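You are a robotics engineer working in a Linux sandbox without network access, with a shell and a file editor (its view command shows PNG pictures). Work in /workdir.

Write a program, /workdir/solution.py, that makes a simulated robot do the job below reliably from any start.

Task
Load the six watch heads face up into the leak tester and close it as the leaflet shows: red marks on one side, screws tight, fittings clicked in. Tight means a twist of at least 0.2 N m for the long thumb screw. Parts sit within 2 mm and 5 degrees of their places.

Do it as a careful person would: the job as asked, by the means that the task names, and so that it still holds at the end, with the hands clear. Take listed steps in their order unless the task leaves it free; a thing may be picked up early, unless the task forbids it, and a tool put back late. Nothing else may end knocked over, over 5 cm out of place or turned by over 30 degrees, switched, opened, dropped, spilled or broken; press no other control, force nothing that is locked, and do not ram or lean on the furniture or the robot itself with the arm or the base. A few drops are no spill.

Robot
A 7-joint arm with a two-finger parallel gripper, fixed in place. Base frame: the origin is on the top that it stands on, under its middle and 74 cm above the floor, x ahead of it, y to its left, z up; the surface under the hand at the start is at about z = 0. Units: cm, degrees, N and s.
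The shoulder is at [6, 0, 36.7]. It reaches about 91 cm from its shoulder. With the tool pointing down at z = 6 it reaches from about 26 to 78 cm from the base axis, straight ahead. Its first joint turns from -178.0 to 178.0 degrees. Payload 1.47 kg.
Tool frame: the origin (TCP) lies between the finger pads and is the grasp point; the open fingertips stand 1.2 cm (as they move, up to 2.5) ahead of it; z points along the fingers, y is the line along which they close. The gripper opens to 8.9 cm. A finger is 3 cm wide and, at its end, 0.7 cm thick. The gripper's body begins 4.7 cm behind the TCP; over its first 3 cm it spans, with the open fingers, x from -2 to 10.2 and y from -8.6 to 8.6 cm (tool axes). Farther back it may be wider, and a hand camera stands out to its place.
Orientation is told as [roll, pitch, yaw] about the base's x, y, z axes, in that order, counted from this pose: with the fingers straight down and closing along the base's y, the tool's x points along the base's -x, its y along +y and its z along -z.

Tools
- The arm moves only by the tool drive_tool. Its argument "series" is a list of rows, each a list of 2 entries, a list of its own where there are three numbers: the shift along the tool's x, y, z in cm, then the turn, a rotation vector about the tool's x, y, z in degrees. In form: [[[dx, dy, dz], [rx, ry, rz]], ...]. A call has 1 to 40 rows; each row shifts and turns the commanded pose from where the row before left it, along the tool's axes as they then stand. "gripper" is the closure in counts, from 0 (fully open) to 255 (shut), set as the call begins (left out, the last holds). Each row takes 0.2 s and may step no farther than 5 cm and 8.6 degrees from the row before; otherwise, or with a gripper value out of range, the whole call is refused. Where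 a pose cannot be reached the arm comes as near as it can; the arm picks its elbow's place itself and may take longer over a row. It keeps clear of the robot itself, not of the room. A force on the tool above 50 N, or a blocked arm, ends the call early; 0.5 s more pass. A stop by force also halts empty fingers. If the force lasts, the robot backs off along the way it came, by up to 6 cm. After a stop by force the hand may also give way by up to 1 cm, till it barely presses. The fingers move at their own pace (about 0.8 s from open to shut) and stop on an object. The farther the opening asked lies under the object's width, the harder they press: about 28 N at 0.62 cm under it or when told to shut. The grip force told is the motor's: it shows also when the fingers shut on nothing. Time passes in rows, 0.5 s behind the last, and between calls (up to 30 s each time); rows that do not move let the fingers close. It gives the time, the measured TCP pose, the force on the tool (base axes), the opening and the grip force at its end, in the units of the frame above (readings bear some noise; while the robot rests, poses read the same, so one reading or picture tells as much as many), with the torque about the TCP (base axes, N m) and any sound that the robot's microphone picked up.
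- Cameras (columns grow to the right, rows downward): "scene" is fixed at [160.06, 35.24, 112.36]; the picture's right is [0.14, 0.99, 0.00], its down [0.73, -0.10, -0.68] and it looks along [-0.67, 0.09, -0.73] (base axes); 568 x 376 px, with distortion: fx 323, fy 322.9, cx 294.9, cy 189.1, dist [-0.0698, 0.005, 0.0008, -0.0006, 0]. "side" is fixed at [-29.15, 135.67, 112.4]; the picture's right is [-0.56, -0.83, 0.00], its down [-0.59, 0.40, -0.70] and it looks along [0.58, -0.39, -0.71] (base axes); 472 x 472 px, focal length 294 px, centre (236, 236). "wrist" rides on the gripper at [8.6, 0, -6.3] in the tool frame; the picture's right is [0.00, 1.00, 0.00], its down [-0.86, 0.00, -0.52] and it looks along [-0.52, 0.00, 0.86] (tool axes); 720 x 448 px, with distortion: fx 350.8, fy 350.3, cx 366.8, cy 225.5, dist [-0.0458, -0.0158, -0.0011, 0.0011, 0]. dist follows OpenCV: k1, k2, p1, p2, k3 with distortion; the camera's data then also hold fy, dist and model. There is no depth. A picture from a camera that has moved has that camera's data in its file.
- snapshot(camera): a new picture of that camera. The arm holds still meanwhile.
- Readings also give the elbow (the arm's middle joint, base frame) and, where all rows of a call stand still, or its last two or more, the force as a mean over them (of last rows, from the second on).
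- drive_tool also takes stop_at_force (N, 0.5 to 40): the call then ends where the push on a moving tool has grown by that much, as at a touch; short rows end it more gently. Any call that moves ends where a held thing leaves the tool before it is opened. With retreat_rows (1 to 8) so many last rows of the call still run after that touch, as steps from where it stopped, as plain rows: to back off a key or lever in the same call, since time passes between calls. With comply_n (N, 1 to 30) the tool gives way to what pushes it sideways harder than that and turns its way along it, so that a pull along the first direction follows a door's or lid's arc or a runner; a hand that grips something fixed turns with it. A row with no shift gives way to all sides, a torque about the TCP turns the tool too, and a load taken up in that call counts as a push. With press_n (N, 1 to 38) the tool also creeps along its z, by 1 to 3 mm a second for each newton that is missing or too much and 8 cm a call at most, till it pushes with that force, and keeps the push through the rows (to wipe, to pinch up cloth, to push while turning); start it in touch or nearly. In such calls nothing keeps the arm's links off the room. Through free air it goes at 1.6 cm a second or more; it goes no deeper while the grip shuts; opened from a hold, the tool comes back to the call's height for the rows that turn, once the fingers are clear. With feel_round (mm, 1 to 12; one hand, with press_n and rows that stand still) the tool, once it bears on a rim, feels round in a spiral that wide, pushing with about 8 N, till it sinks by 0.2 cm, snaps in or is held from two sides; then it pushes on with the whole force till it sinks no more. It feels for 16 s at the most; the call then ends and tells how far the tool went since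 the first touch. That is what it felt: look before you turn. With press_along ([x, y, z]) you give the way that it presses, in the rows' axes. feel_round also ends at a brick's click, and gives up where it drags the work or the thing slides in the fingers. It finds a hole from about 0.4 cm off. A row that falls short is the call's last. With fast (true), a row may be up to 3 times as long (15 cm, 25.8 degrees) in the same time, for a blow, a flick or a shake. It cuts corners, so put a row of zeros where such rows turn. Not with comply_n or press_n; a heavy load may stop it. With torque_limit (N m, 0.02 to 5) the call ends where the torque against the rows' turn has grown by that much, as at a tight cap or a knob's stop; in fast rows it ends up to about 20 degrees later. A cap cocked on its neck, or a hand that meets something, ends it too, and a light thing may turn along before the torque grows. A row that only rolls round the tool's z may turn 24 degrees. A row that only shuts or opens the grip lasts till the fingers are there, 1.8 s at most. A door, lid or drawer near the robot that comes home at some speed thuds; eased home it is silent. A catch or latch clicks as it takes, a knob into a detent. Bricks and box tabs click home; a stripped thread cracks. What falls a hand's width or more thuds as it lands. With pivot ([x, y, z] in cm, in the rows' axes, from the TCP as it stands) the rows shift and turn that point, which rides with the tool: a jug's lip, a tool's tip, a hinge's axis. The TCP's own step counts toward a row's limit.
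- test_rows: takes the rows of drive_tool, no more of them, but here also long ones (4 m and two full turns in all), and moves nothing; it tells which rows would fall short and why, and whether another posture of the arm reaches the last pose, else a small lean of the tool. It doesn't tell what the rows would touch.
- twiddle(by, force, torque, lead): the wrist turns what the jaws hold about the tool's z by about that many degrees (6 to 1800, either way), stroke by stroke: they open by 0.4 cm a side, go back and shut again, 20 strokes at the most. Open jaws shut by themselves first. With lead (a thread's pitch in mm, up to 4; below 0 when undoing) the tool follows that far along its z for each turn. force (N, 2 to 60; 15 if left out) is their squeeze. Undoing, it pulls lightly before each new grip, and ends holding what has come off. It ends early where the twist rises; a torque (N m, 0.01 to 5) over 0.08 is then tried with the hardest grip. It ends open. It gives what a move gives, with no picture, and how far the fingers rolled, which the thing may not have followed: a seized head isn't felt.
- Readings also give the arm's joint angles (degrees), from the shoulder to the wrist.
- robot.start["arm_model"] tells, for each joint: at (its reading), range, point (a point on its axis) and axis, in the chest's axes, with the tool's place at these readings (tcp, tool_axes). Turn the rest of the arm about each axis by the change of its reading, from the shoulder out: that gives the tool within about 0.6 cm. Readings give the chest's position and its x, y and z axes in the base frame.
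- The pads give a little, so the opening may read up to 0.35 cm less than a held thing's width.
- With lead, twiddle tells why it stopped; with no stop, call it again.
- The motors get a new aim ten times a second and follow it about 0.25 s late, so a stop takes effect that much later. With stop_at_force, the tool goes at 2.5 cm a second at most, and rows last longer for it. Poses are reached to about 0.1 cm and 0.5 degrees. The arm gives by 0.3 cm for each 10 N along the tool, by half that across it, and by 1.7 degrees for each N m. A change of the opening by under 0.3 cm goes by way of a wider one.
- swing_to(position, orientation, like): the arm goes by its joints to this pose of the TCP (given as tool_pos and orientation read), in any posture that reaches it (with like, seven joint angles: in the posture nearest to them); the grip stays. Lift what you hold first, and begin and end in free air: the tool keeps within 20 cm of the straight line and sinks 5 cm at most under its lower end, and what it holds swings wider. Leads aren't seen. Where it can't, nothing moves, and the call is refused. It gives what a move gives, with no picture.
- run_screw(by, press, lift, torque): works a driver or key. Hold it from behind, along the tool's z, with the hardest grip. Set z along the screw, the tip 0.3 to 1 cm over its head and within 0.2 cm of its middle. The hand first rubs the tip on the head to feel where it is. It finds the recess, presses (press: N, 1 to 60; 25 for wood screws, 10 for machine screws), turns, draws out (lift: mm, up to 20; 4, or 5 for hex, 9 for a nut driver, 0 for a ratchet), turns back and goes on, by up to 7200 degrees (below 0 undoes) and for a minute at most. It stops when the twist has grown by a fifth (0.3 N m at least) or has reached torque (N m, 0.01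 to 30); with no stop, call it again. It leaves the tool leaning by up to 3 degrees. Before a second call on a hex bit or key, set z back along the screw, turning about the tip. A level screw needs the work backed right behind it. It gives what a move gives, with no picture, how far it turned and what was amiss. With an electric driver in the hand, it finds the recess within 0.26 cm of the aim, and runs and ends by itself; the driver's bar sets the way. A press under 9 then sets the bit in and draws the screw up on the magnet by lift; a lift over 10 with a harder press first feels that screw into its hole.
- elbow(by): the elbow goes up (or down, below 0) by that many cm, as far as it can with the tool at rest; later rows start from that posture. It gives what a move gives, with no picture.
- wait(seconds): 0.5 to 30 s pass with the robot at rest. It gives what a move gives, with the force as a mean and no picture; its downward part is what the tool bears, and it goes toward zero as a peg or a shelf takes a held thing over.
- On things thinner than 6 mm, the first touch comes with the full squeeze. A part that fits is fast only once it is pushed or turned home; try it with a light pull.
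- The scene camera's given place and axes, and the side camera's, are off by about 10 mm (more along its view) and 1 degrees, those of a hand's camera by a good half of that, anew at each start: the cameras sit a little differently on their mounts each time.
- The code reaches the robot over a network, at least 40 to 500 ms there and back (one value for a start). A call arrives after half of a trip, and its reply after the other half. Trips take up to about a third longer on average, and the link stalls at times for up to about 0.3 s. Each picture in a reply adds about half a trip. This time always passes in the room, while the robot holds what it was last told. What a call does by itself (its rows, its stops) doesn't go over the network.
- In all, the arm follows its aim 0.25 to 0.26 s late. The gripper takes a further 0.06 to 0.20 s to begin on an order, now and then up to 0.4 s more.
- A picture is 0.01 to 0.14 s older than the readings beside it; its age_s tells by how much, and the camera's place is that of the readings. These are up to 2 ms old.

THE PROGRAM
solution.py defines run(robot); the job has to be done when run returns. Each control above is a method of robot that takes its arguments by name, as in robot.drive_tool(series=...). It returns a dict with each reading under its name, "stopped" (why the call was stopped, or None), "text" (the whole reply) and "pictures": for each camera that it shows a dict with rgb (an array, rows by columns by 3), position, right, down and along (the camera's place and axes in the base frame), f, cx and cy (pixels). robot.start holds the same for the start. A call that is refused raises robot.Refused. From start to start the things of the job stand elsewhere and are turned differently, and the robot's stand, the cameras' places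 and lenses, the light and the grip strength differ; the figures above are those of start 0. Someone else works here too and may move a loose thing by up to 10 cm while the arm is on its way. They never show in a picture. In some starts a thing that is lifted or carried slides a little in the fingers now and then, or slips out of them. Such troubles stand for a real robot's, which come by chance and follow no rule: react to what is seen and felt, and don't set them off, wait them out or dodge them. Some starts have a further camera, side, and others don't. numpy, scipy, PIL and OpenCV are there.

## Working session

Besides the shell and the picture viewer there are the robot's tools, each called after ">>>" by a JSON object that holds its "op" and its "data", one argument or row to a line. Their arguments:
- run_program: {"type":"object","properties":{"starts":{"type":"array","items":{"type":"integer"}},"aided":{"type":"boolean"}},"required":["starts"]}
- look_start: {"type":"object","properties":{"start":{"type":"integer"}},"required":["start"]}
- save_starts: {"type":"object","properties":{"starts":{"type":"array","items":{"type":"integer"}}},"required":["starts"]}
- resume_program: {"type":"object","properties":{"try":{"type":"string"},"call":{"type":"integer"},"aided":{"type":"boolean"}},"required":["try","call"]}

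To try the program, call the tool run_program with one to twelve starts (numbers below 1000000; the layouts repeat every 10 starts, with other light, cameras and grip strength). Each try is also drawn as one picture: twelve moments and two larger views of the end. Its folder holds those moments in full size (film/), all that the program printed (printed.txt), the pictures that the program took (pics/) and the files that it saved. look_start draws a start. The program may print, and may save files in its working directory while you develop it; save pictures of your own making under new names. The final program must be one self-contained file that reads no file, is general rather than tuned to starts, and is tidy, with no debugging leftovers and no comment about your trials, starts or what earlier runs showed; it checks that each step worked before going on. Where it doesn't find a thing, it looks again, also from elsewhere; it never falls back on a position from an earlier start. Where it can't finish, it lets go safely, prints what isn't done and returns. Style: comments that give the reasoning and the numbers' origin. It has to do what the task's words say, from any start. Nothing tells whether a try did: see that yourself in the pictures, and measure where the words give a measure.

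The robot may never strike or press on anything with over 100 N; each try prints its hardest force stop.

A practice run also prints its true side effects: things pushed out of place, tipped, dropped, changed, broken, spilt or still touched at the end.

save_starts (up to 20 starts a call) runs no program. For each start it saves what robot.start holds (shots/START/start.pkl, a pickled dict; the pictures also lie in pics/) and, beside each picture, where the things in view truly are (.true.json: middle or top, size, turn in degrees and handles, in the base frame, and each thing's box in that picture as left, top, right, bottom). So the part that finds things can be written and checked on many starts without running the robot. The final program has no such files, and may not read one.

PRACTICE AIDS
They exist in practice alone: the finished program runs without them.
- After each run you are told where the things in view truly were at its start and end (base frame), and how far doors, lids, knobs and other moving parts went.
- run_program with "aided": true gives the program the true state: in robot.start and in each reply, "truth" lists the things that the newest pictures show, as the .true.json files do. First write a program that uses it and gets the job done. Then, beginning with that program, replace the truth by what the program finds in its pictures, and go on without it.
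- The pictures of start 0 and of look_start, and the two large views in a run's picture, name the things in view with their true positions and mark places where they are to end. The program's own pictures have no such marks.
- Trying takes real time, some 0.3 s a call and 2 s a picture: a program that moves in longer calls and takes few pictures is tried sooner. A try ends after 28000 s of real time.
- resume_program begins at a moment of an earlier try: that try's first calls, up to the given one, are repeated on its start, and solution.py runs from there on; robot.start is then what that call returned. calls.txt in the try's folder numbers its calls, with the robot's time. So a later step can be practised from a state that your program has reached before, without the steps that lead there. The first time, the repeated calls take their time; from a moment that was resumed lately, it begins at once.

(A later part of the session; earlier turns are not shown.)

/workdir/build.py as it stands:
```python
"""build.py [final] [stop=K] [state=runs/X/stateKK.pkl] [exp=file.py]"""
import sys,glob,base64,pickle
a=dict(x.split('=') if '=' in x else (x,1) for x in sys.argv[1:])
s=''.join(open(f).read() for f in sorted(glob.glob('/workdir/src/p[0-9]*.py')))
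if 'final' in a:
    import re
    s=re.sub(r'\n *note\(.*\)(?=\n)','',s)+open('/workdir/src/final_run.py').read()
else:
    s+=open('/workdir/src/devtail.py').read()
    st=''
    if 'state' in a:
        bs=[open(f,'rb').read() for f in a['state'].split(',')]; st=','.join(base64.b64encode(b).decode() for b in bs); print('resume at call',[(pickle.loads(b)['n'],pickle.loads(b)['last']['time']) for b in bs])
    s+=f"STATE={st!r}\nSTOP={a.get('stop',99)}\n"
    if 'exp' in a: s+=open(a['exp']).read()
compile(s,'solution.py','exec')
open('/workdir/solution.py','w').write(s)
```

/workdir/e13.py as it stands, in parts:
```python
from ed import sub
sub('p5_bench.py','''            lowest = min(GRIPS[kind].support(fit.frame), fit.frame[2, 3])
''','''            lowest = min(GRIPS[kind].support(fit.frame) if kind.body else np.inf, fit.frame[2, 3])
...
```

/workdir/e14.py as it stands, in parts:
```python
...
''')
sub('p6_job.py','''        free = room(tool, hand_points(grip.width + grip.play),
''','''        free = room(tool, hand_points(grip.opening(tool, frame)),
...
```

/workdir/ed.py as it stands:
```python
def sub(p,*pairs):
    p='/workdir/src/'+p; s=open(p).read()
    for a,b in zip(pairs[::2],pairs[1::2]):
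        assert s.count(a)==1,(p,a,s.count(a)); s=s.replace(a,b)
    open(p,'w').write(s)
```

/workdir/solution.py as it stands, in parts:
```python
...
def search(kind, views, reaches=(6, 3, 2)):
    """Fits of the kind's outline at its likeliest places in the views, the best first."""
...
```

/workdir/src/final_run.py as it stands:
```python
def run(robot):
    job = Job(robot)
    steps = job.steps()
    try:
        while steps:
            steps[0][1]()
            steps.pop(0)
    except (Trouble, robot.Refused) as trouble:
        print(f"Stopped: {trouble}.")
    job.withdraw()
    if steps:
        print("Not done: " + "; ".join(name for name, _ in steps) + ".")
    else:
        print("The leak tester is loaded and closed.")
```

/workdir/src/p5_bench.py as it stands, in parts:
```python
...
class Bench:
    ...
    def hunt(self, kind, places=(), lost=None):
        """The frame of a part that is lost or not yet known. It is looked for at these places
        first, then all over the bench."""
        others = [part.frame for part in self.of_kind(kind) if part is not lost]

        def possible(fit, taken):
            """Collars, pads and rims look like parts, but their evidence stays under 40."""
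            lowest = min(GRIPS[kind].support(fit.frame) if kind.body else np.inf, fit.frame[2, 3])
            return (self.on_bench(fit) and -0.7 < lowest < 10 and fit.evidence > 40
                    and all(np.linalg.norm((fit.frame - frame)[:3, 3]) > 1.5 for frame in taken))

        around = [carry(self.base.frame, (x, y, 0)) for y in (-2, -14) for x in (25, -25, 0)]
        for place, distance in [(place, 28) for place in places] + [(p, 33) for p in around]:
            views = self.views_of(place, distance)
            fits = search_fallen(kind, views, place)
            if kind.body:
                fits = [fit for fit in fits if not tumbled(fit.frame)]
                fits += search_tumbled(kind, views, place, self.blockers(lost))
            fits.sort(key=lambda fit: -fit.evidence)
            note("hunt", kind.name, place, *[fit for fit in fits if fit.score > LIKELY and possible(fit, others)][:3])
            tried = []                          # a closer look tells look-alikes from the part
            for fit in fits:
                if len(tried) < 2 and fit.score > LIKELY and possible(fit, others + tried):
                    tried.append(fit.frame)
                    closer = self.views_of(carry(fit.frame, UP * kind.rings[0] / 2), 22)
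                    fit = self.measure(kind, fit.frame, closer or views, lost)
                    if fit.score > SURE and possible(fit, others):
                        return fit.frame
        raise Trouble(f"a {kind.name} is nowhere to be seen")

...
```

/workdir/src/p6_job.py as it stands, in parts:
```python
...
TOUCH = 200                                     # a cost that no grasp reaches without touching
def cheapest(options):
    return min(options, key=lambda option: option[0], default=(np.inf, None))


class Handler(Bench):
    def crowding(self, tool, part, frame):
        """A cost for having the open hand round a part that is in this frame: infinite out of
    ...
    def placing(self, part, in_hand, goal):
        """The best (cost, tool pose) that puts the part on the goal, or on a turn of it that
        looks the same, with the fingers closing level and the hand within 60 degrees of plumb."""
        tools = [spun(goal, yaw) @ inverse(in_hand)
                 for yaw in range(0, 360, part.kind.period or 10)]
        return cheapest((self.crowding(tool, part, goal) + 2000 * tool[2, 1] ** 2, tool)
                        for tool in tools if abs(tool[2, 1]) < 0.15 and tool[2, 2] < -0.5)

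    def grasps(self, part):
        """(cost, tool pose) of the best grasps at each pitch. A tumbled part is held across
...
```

```bash
cd /workdir && cat > e16.py <<'EOF'
from ed import sub
sub('p6_job.py','''        return cheapest((self.crowding(tool, part, goal) + 2000 * tool[2, 1] ** 2, tool)
                        for tool in tools if abs(tool[2, 1]) < 0.15 and tool[2, 2] < -0.5)
''','''        return cheapest((self.crowding(tool, part, goal) + 2000 * tool[2, 1] ** 2
                         + 5 * TOUCH * (tool[2, 2] > -0.5), tool)
                        for tool in tools if abs(tool[2, 1]) < 0.15 and tool[2, 2] < -0.45)
''')
sub('p5_bench.py','''for y in (-2, -14) for x in (25, -25, 0)]''','''for y in (-2, -14, 9) for x in (25, -25, 0)]''')
sub('final_run.py','''    except (Trouble, robot.Refused) as trouble:
''','''    except Exception as trouble:                # whatever it is, the hand has to let go safely
''')
EOF
python3 e16.py && python3 build.py final && awk 'length>100' solution.py; wc -l solution.py; python3 - <<'EOF'
import ast,re
s=open('/workdir/solution.py').read(); t=ast.parse(s)
names=[n.name for n in ast.walk(t) if isinstance(n,(ast.FunctionDef,ast.ClassDef))]+[x.id for n in t.body if isinstance(n,ast.Assign) for tg in n.targets for x in ast.walk(tg) if isinstance(x,ast.Name)]
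for n in names:
    if len(re.findall(r'\b'+n+r'\b',s))<2: print('unused',n)
print([l for l in s.split('\n') if re.search(r'\bnote\b|truth|open\(|pickle|start \d|trial|earlier run',l)])
EOF
python3 -m pyflakes solution.py 2>&1 | head; sed -n '/^class Handler/,$p' solution.py
```

```text
1771 solution.py
unused run
[]
python3.13: No module named pyflakes
class Handler(Bench):
    def crowding(self, tool, part, frame):
        """A cost for having the open hand round a part that is in this frame: infinite out of
        reach, high where it touches, and rising near other things and near the reach's ends."""
        grip = GRIPS[part.kind]
        low, drawn = Posture(tool), Posture(raised(tool, grip.draw + 1))
        if not (low.possible and drawn.possible):
            return np.inf
        free = room(tool, hand_points(grip.opening(tool, frame)),
                    self.solids(part, grip.support(frame)))
        touch = TOUCH * (1 - free.min()) if free.min() < 0.02 else 0
        strain = max(16.5 - drawn.stretch, low.stretch - 62, 0)
        _, _, _, _, pitch, heading = polar(tool)
        return (touch + np.sum(np.clip(1 - free / 1.2, 0, 1) ** 2) + 3 * strain
                + (low.roll / 25) ** 4
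                + abs(pitch) / 2 + max(abs(pitch) - 40, 0) ** 2 / 20 + (heading / 90) ** 2)

    def placing(self, part, in_hand, goal):
        """The best (cost, tool pose) that puts the part on the goal, or on a turn of it that
        looks the same, with the fingers closing level and the hand within 60 degrees of plumb."""
        tools = [spun(goal, yaw) @ inverse(in_hand)
                 for yaw in range(0, 360, part.kind.period or 10)]
        return cheapest((self.crowding(tool, part, goal) + 2000 * tool[2, 1] ** 2
                         + 5 * TOUCH * (tool[2, 2] > -0.5), tool)
                        for tool in tools if abs(tool[2, 1]) < 0.15 and tool[2, 2] < -0.45)

    def grasps(self, part):
        """(cost, tool pose) of the best grasps at each pitch. A tumbled part is held across
        its axis, and as far aslant as the camera and the wrist clear the table. One that is
        boxed in may be held up to 40 degrees askew, which only serves to get it out."""
        grip, frame, options = GRIPS[part.kind], part.frame, []
        for pitch in range(-40, 61, 5) if part.tumbled else range(-20, 41, 5):
            if part.tumbled:
                tools = [grip.tool_across(frame, yaw_of(frame) + yaw, pitch)
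                         for yaw in range(0, 360, 10)]
            else:
                tools = [grip.tool(frame, yaw, pitch, side) for yaw in range(0, 360, 10)
                         for side in ((1, -1) if grip.offset else (1,))]
            if part.kind is LID:                # its sockets stand on the boss's -x and +x
                tools = [tool for tool in tools if abs(tool[:3, 1] @ frame[:3, 0]) < 0.5]
            row = []
            for tool in tools:
                skew = askew(tool, frame)
                if skew < 0.65:
                    alike = sum((tool[:3, 1] @ bad[:3, 1]) ** 4 * (tool[:3, 2] @ bad[:3, 2]) ** 20
                                for bad in part.shunned)
                    row.append((self.crowding(tool, part, frame) + 30 * alike
                                + 100 * skew ** 2 + TOUCH * (skew > 0.26), tool))
            options += sorted(row, key=lambda pair: pair[0])[:12 if part.kind.period else 2]
        return [option for option in options if option[0] < np.inf]

    def plan(self, part, goal, grasps):
        """The (cost, grasp) that is best for taking the part and for putting it on the goal."""
        hold = GRIPS[part.kind].hold
        return cheapest((cost + self.placing(part, hold(grasp, part.frame), goal)[0], grasp)
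                        for cost, grasp in grasps)

    def hover(self, tool, height):
        """The pose over this one from which to look: high enough for the hand to open wide,
        and leaning as needed to stay in reach."""
        over = raised(tool, height)
        while room(over, hand_points(9), self.solids()).min() < 0.5:
            over = raised(over, 1)
        options = [over @ pose((0, 0, 0), turn((0, extra, 0))) for extra in (0, 5, -5, 10, -10)]
        return next(filter(in_reach, options), over)

    def reach_for(self, part, grasp):
        """Brings the open fingers round the part, where a last look shows it."""
        arm, grip = self.arm, GRIPS[part.kind]
        in_hand = inverse(grasp) @ part.frame
        run_up = 2.5 * (UP if part.tumbled else part.frame[:3, 2])
        self.travel(self.hover(shifted(grasp, run_up), 3.5))
        if not self.spot(part, self.look()):
            raise Lost(part, [part.frame[:3, 3]])
        grasp = part.frame @ inverse(in_hand)
        arm.fingers(grip.opening(grasp, part.frame))
        if arm.move(shifted(grasp, run_up), stop_at_force=6):
            arm.move(grasp, 0.4, stop_at_force=6)
        # Beside a tumbled part a finger may end on a tray's edge, and still reach its middle.
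        short = 0.45 if part.tumbled else 0.2
        if arm.miss() > 0.8 or arm.reply["stopped"] and arm.tool[2, 3] > grasp[2, 3] + short:
            part.shunned.append(grasp)
            raise Lost(part, [part.frame[:3, 3]])

    def take(self, part, grasp):
        arm, grip = self.arm, GRIPS[part.kind]
        if grasp is None:
            raise Trouble(f"there is no way to hold the {part.kind.name}")
        side, skew = grip.hold(grasp, part.frame)[1, 3], askew(grasp, part.frame)
        self.reach_for(part, grasp)
        arm.fingers(0)
        if not -0.4 < arm.width - grip.width < 0.4 + skew:      # it may jam corner to corner
            part.shunned.append(grasp)
            raise Lost(part, [part.frame[:3, 3]])
        self.held, self.in_hand = part, grip.hold(arm.tool, part.frame)
        self.in_hand[1, 3] = side               # the fingers centre it between them
        part.fitted = False
        arm.rise(grip.draw, pace=1.0)
        self.check_held()
        part.shunned.clear()

    def see_in_hand(self):
        """Measures how the held part has slid. The long parts look alike all along the line of
        sight, so only their slide under their weight is fitted, and the screw's tilt where the
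        camera looks down its shank."""
        self.check_held()
        kind, view = self.held.kind, self.look()
        frame = view.tool @ self.in_hand
        along, across = view.tool[:3, 0], view.tool[:3, 1]
        lever = frame[:3, 3] - carry(view.tool, (0, 0, fingertip(view.width) - 1))
        freedoms = [slide(UP, 0.3), slide(across, 0.05)]
        if kind not in (SCREW, PUMP):
            freedoms += [slide(np.cross(across, UP), 0.2)]
        if kind in (RACK, LID, TUBE) or kind is SCREW and polar(view.tool)[4] > -15:
            freedoms += [swivel(across, 2, lever)]
        if kind in (RACK, LID, TUBE):
            freedoms += [swivel(along, 1, lever)] + kind.freedoms[2:]
        outline = kind.body if self.held.tumbled else kind.bare
        fits = [Fit(outline, raised(frame, -drop), [view], freedoms, (5, 3, 2))
                for drop in (0, 0.3, 0.6, 0.9)]
        fit = max(fits, key=lambda fit: fit.match)
        if fit.match > 0.45:
            self.in_hand = inverse(view.tool) @ fit.frame
        return view

    def over(self, goal):
        """How high the held part stands over the goal."""
        return self.held_frame()[2, 3] - goal[2, 3]

    def steer(self, frame):
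        self.arm.steer(frame @ inverse(self.in_hand))
        self.check_held()

    def sink(self, goal, enough):
        """Lowers the held part until it bears, and tells how high over the goal it stands.
        A stop on a chamfer eases the hand sideways, so it goes on while it gains."""
        height = np.inf
        while True:
            last, height = height, self.over(goal)
            if height < enough or last - height < 0.08:
                return height
            self.arm.rise(-height - 0.4, pace=0.1, stop_at_force=4)
            self.check_held()

    def bring(self, goal, entry, holder):
        """Carries the held part to over the goal, sees that the holder is still there, and
        gives the turn of the goal that the part is to take."""
        _, tool = self.placing(self.held, self.in_hand, goal)
        goal = tool @ self.in_hand
        self.travel(raised(tool, entry + 1.5))
        if self.refit(holder, self.see_in_hand()) is None:
            raise Lost(holder, [holder.frame[:3, 3]])
        self.steer(raised(goal, entry + 1.5))   # lined up before it passes its neighbours
        return goal

    def enter(self, goal, entry, tries=TRIES):
        """Gets the held part onto the goal, whose hole or peg begins `entry` cm over it.
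        False if it still stands too high at the last try."""
        for count, offset in enumerate(tries):
            if count:
                self.arm.rise(entry + 0.35 - self.over(goal), pace=0.5)
            enough = min(entry / 2 + 0.01 * count, 0.25)
            self.steer(shifted(goal, offset + UP * (entry + 0.35)))
            if self.sink(goal, enough) < enough:
                return True
            self.see_in_hand()                  # it may only have slid in the fingers
            if self.over(goal) < enough:
                return True
        return False

    def release(self, kind):
        """Opens no wider than the neighbours allow, and draws the fingers up off the part."""
        arm, self.held = self.arm, None
        arm.fingers(GRIPS[kind].width + GRIPS[kind].play)
        arm.rise(2.5, pace=1.0)
        arm.move(self.hover(arm.aim, 4))
        arm.fingers(9)

    def let_go(self, frame, holder, within):
        """Releases the held part, and checks that it stands `within` so many cm of its place on
        the holder. A head may tip its rack by 7 degrees until the other two balance it."""
        part, seat = self.held, inverse(holder.frame) @ frame
        part.frame, part.fitted = frame, True
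        self.release(part.kind)
        view = self.look()
        self.spot(holder, view)
        part.frame = holder.frame @ seat
        give = HEIGHT + LEAN if part.kind is HEAD else [slide(UP, 0.1)]
        seen = self.refit(part, view, part.kind.freedoms + give)
        if seen is None or min(apart(seen, frame), apart(seen, part.frame)) > within:
            raise Lost(part, [frame[:3, 3]])
        return view

    def turn_over(self, part, grasps):
        """Lays a tumbled part down in a clearing, as nearly upright as it rests and the hand
        can turn it, and pointing so that a slanting hand can then right it."""
        grip, goals = GRIPS[part.kind], []
        grasps = [option for option in grasps if option[0] < TOUCH] or grasps
        now = lean_of(part.frame)
        leans = [lean for lean in range(grip.lie, 141, 10) if now - 105 < lean < now - 30]
        for place, bearing, lean in itertools.product(self.clearings, range(0, 360, 30),
                                                      leans or [grip.lie]):
            toward = azimuth(place) + bearing
            goal = leaning(place + UP * grip.rise(lean), toward, lean, grip.waist)
            ends = carry(goal, [UP * 0, UP * grip.waist])
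            later = self.crowding(grip.tool_across(goal, toward, 45), part, goal)
            inland = carry(inverse(self.base.frame), place)[1]          # round parts roll
            if gaps(ends * (1, 1, 0), self.stands + self.standing(part)).min() > 3:
                goals.append((2 * lean + min(later, TOUCH) / 2 - inland / 2, goal))
        cost, grasp, goal = np.inf, None, None
        for least, option in sorted(goals, key=lambda pair: pair[0]):
            if least < cost:
                more, way = self.plan(part, option, grasps)
                if least + more < cost:
                    cost, grasp, goal = least + more, way, option
        self.take(part, grasp)
        _, tool = self.placing(part, self.in_hand, goal)
        self.travel(raised(tool, 2))
        self.arm.move(raised(tool, -0.4), 0.2, stop_at_force=3)
        self.release(part.kind)
        part.frame = self.hunt(part.kind, [goal[:3, 3]], part)

    def park(self):
        """Sets the large part that is held down in a clearing."""
        part, solids = self.held, self.stands + self.standing()
        _, tool = cheapest(self.placing(part, self.in_hand, pose(place))
                           for place in self.clearings if gaps(place[None], solids) > 6.2)
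        if tool is not None:
            part.frame = tool @ self.in_hand
        self.put_back()

    def put_back(self):
        """Sets the held part down where it was taken from."""
        kind, home = self.held.kind, self.held.frame
        entry = GRIPS[kind].draw - 1
        self.travel(raised(home @ inverse(self.in_hand), entry + 1.5))
        self.see_in_hand()
        self.enter(home, entry)
        self.release(kind)


# ----------------------------------------------------------------------------------------
# The job
# ----------------------------------------------------------------------------------------

CLOSED = FLOOR + TUBE_HEIGHT - LID_UNDER        # the height of the lid's foot on the tube
SCREW_START, SCREW_SEAT = 2.3, 1.7              # a screw tip's height before and after turning
LEAD = 0.1                                      # an M6 thread's advance in a turn
TIGHT = 0.3                                     # N m: the 0.2 asked for, and half as much again


class Job(Handler):
    def __init__(self, robot):
        super().__init__(robot)
        self.loaded = []                        # (head, seat) in the rack that is on top
        self.screws = []                        # in the order of CORNERS

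    @property
    def lid(self):
        return self.of_kind(LID)[0]

    def next_part(self, kind):
        loose = [part for part in self.of_kind(kind) if not part.fitted]
        return min(loose, key=lambda part: apart(part.frame, self.base.frame))

    def install(self, part, holder, seat, insert):
        """Takes a part and has `insert` put it on its seat, a pose in the holder's frame.
        What slips, or what someone has moved, is looked for, and the step begins anew.
        A falling rack or tube can strike the heads, so they are seen to before it hides them."""
        struck = False
        for _ in range(9):
            try:
                grasps = self.grasps(part)
                cost, grasp = self.plan(part, holder.frame @ seat, grasps)
                if part.tumbled and (cost > TOUCH or part.shunned):
                    self.turn_over(part, grasps)
                    continue
                self.take(part, grasp)
                if struck:
                    self.park()
                    self.settle_heads()
                    struck = False
                    continue
                insert(holder.frame @ seat)
                return part
            except Lost as lost:
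                if lost.part is holder:
                    self.put_back()
                    self.follow_tester(holder)
                else:
                    struck |= bool(self.loaded and self.held and part.kind in (RACK, TUBE))
                    self.release(part.kind)
                    part.frame, part.fitted = self.hunt(part.kind, lost.places, part), False
        raise Trouble(f"the {part.kind.name} keeps getting away")

    def follow_tester(self, holder):
        """Finds the tester again by its base or its lid. All that sits in it went along."""
        frame = self.hunt(holder.kind, [holder.frame[:3, 3]], holder)
        frame = upright((*frame[:2, 3], holder.frame[2, 3]), yaw_of(frame))
        shift = frame @ inverse(holder.frame)
        for part in [self.base] + [part for part in self.parts if part.fitted]:
            part.frame = shift @ part.frame

    def stack(self, part, seat, entry):
        """Sets a part on the base or on what stands there already."""
        def insert(goal):
            goal = self.bring(goal, entry, self.base)
            # A head that hangs on its pocket's rim mostly drops in once it is let go.
            if part.kind is HEAD:
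                self.enter(goal, entry, TRIES[:4])
            elif not self.enter(goal, entry):
                raise Trouble(f"the {part.kind.name} does not go on")
            view = self.let_go(goal, self.base, 0.5 if part.kind is HEAD else 0.3)
            if part.kind is not HEAD:           # what follows goes by its true place
                self.spot(part, view)

        return self.install(part, self.base, seat, insert)

    def in_pocket(self, head, seat, views):
        """Whether a head lies face up and flat; on the pocket's rim it would lean by 4 degrees."""
        goal = self.base.frame @ seat
        fit = self.measure(HEAD, goal, views, head)
        return fit.match > SURE and lean_of(fit.frame) < 3 and apart(fit.frame, goal) < 0.3

    def settle_heads(self):
        """Looks at the heads on top from close up, and sets those anew that are not right."""
        for _ in range(4):
            views = self.views_of(self.base.frame[:3, 3] + UP * self.loaded[0][1][2, 3], 20)
            amiss = [(head, seat) for head, seat in self.loaded
                     if not self.in_pocket(head, seat, views)]
            if not amiss:
                return
            for head, seat in amiss:
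                head.frame = self.hunt(HEAD, [head.frame[:3, 3]], head)
                self.stack(head, seat, 0.3)
        raise Trouble("a watch head does not lie flat in its pocket")

    def load_rack(self, level):
        """Puts a rack on its peg, which is 0.7 cm long, and a head in each pocket."""
        rack = self.stack(self.next_part(RACK), pose(UP * level), 0.7)
        seats = [inverse(self.base.frame) @ rack.frame @ pose(pocket) for pocket in POCKETS]
        self.loaded = [(self.stack(self.next_part(HEAD), seat, 0.3), seat) for seat in seats]
        self.settle_heads()

    def put_tube(self):
        """It is lined up before it passes the upper rack, 4 cm over its seat."""
        self.stack(self.next_part(TUBE), pose(UP * FLOOR), 4.0)

    def put_lid(self):
        """Both frames have the red mark at -x, so the marks come to one side."""
        self.stack(self.lid, pose(UP * CLOSED), LID_UNDER)

    def drop_screw(self, screw, corner):
        """Leads a screw through the lid and lets it go just over its bush: a held screw jerks
        the hand when the thread takes it."""
        loose = SCREW_START + 0.45
        through = CLOSED + LID_TOP - loose      # from the hole's mouth down to there

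        def insert(goal):
            goal = self.bring(goal, through, self.lid)
            if not self.enter(raised(goal, through - 1.2), 1.2):
                raise Trouble("a screw does not go through the lid")
            bush = pose(carry(self.base.frame, (*corner, SCREW_START)), goal[:3, :3])
            self.steer(raised(bush, loose - SCREW_START))
            self.let_go(bush, self.lid, 0.3)

        return self.install(screw, self.lid, pose((*corner, loose - CLOSED)), insert)

    def put_screws(self):
        for corner in CORNERS:
            self.screws.append(self.drop_screw(self.next_part(SCREW), corner))

    def twist(self, screw, degrees):
        """Turns a screw in by so many degrees at most. Tells how far the fingers rolled and at
        what torque they stopped, and measures the screw's new height."""
        arm = self.arm
        # Gripped high, so that the fingertips end clear of the lid.
        grasp = GRIPS[SCREW].tool(upright(screw.frame[:3, 3] + UP * 0.4),
                                  azimuth(screw.frame[:3, 3]) + 180, 0)
        self.reach_for(screw, grasp)
        rolled, stop = 0, ""
        while rolled < degrees - 6 and not stop:
            arm.call("twiddle", by=min(degrees - rolled, 1800), lead=10 * LEAD, torque=TIGHT)
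            rolled += max(arm.reply.get("fingers rolled", 0), 1)
            stop = arm.reply["stopped"] or ""
        arm.rise(3, pace=1.0)
        arm.unwind()
        arm.swing(raised(grasp, 6))
        screw.frame = raised(screw.frame, -LEAD * rolled / 720)     # between still and driven
        self.spot(screw, self.look(), HEIGHT)
        told = [float(number) for number in re.findall(r"([\d.]+) N m", stop)]
        return rolled, TIGHT if "torque asked" in stop else min(told, default=0)

    def drive_screw(self, number, degrees):
        """Turns a screw until it is tight, or by so many degrees if that is less than the six
        turns that it needs. One that spins on its bush without sinking is put in afresh."""
        screw = self.screws[number]
        for enough in (TIGHT, TIGHT, 0.25, 0.22):       # a weak grip may slip short of TIGHT
            before = screw.frame[2, 3]
            rolled, torque = self.twist(screw, degrees)
            height = screw.frame[2, 3]
            if torque >= enough:
                if height > SCREW_SEAT + 0.3:
                    raise Trouble("a screw jams before it is home")
                return
            if degrees - 6 <= rolled and degrees < 2160 and before - height > 0.25:
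                return
            if rolled > 1440 and height > SCREW_START - 0.15:
                self.drop_screw(screw, CORNERS[number])
        raise Trouble("a screw does not come tight")

    def tighten(self):
        """Crosswise, and the first only once the one across from it holds the lid level.
        A screw may ease those before it, so these are tried once more."""
        self.drive_screw(0, 1900)
        for number in (1, 0, 2, 3, 1, 0, 2):
            self.drive_screw(number, 2900)

    def press(self, feel):
        """Pushes the held fitting down with 18 N, which overcomes its catch. The arm gives
        0.03 cm for each newton, so rising by that much takes the push off again."""
        arm = self.arm
        arm.call("drive_tool", series=[STILL] * 10, press_n=18,
                 press_along=(-arm.tool[2, :3]).tolist(), **({"feel_round": 3} if feel else {}))
        arm.rise(0.03 * arm.force[2], pace=0.1)
        arm.aim = arm.tool

    def click_in(self, kind, x, foot, depth):
        """Presses a fitting into the socket at `x` on the lid, where its foot ends at the height
        `foot`, `depth` under the socket's mouth. It is in when it withstands a light pull."""
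        arm = self.arm

        def insert(goal):
            goal = self.bring(goal, depth, self.lid)
            for offset in TRIES[:6]:
                arm.sounds.clear()
                self.steer(shifted(goal, offset + UP * (depth + 0.35)))
                self.sink(goal, 0.3)
                for _ in range(2):
                    if "snap" not in arm.sounds:
                        # Feeling round finds the hole, but drags the tester once it is found.
                        self.press(feel=self.over(goal) > 0.3)
                home = "snap" in arm.sounds or self.over(goal) < 0.15
                arm.rise(depth + 0.8, pace=0.1, stop_at_force=4)
                self.check_held()
                if home and arm.reply["stopped"]:
                    return self.let_go(goal, self.lid, 0.8)
                self.see_in_hand()
            raise Trouble(f"the {kind.name} does not click in")

        self.spot(self.lid, self.look())
        self.install(self.next_part(kind), self.lid, pose((x, 0, foot)), insert)

    def steps(self):
        """The leaflet's steps. The pump goes into the socket with the black collar and the
        valve into the one with the red collar, beside the red mark."""
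        return [("finding the tester", self.find_base),
                ("finding the parts", self.survey),
                ("the lower rack and its three heads", lambda: self.load_rack(FLOOR)),
                ("the upper rack and its three heads", lambda: self.load_rack(FLOOR + RACK_STEP)),
                ("the tube", self.put_tube),
                ("the lid", self.put_lid),
                ("putting in the screws", self.put_screws),
                ("tightening the screws", self.tighten),
                ("the pump", lambda: self.click_in(PUMP, 4, 1.85, 0.75)),
                ("the bleed valve", lambda: self.click_in(VALVE, -4, 1.85, 0.75)),
                ("the gauge", lambda: self.click_in(GAUGE, 0, 2.3, 0.9))]

    def withdraw(self):
        """Leaves nothing in the hand, and the hand clear. A part that cannot be put back is
        lowered until it bears, and let go there."""
        if self.held:
            try:
                self.put_back()
            except Trouble:
                if self.arm.width > 0.2:
                    self.arm.rise(-self.held_frame()[2, 3], pace=0.3, stop_at_force=4)
                self.release(self.held.kind)
        self.arm.rise(10, rest=1)


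def run(robot):
    job = Job(robot)
    steps = job.steps()
    try:
        while steps:
            steps[0][1]()
            steps.pop(0)
    except Exception as trouble:                # whatever it is, the hand has to let go safely
        print(f"Stopped: {trouble}.")
    job.withdraw()
    if steps:
        print("Not done: " + "; ".join(name for name, _ in steps) + ".")
    else:
        print("The leak tester is loaded and closed.")
```

```bash
cd /workdir && python3 build.py final && wc -l solution.py && python3 -m py_compile solution.py && grep -n "truth" solution.py | head; ls runs | tail -5
```

```text
1771 solution.py
034_start67
035_start74
035_start81
035_start95
035_start97
```

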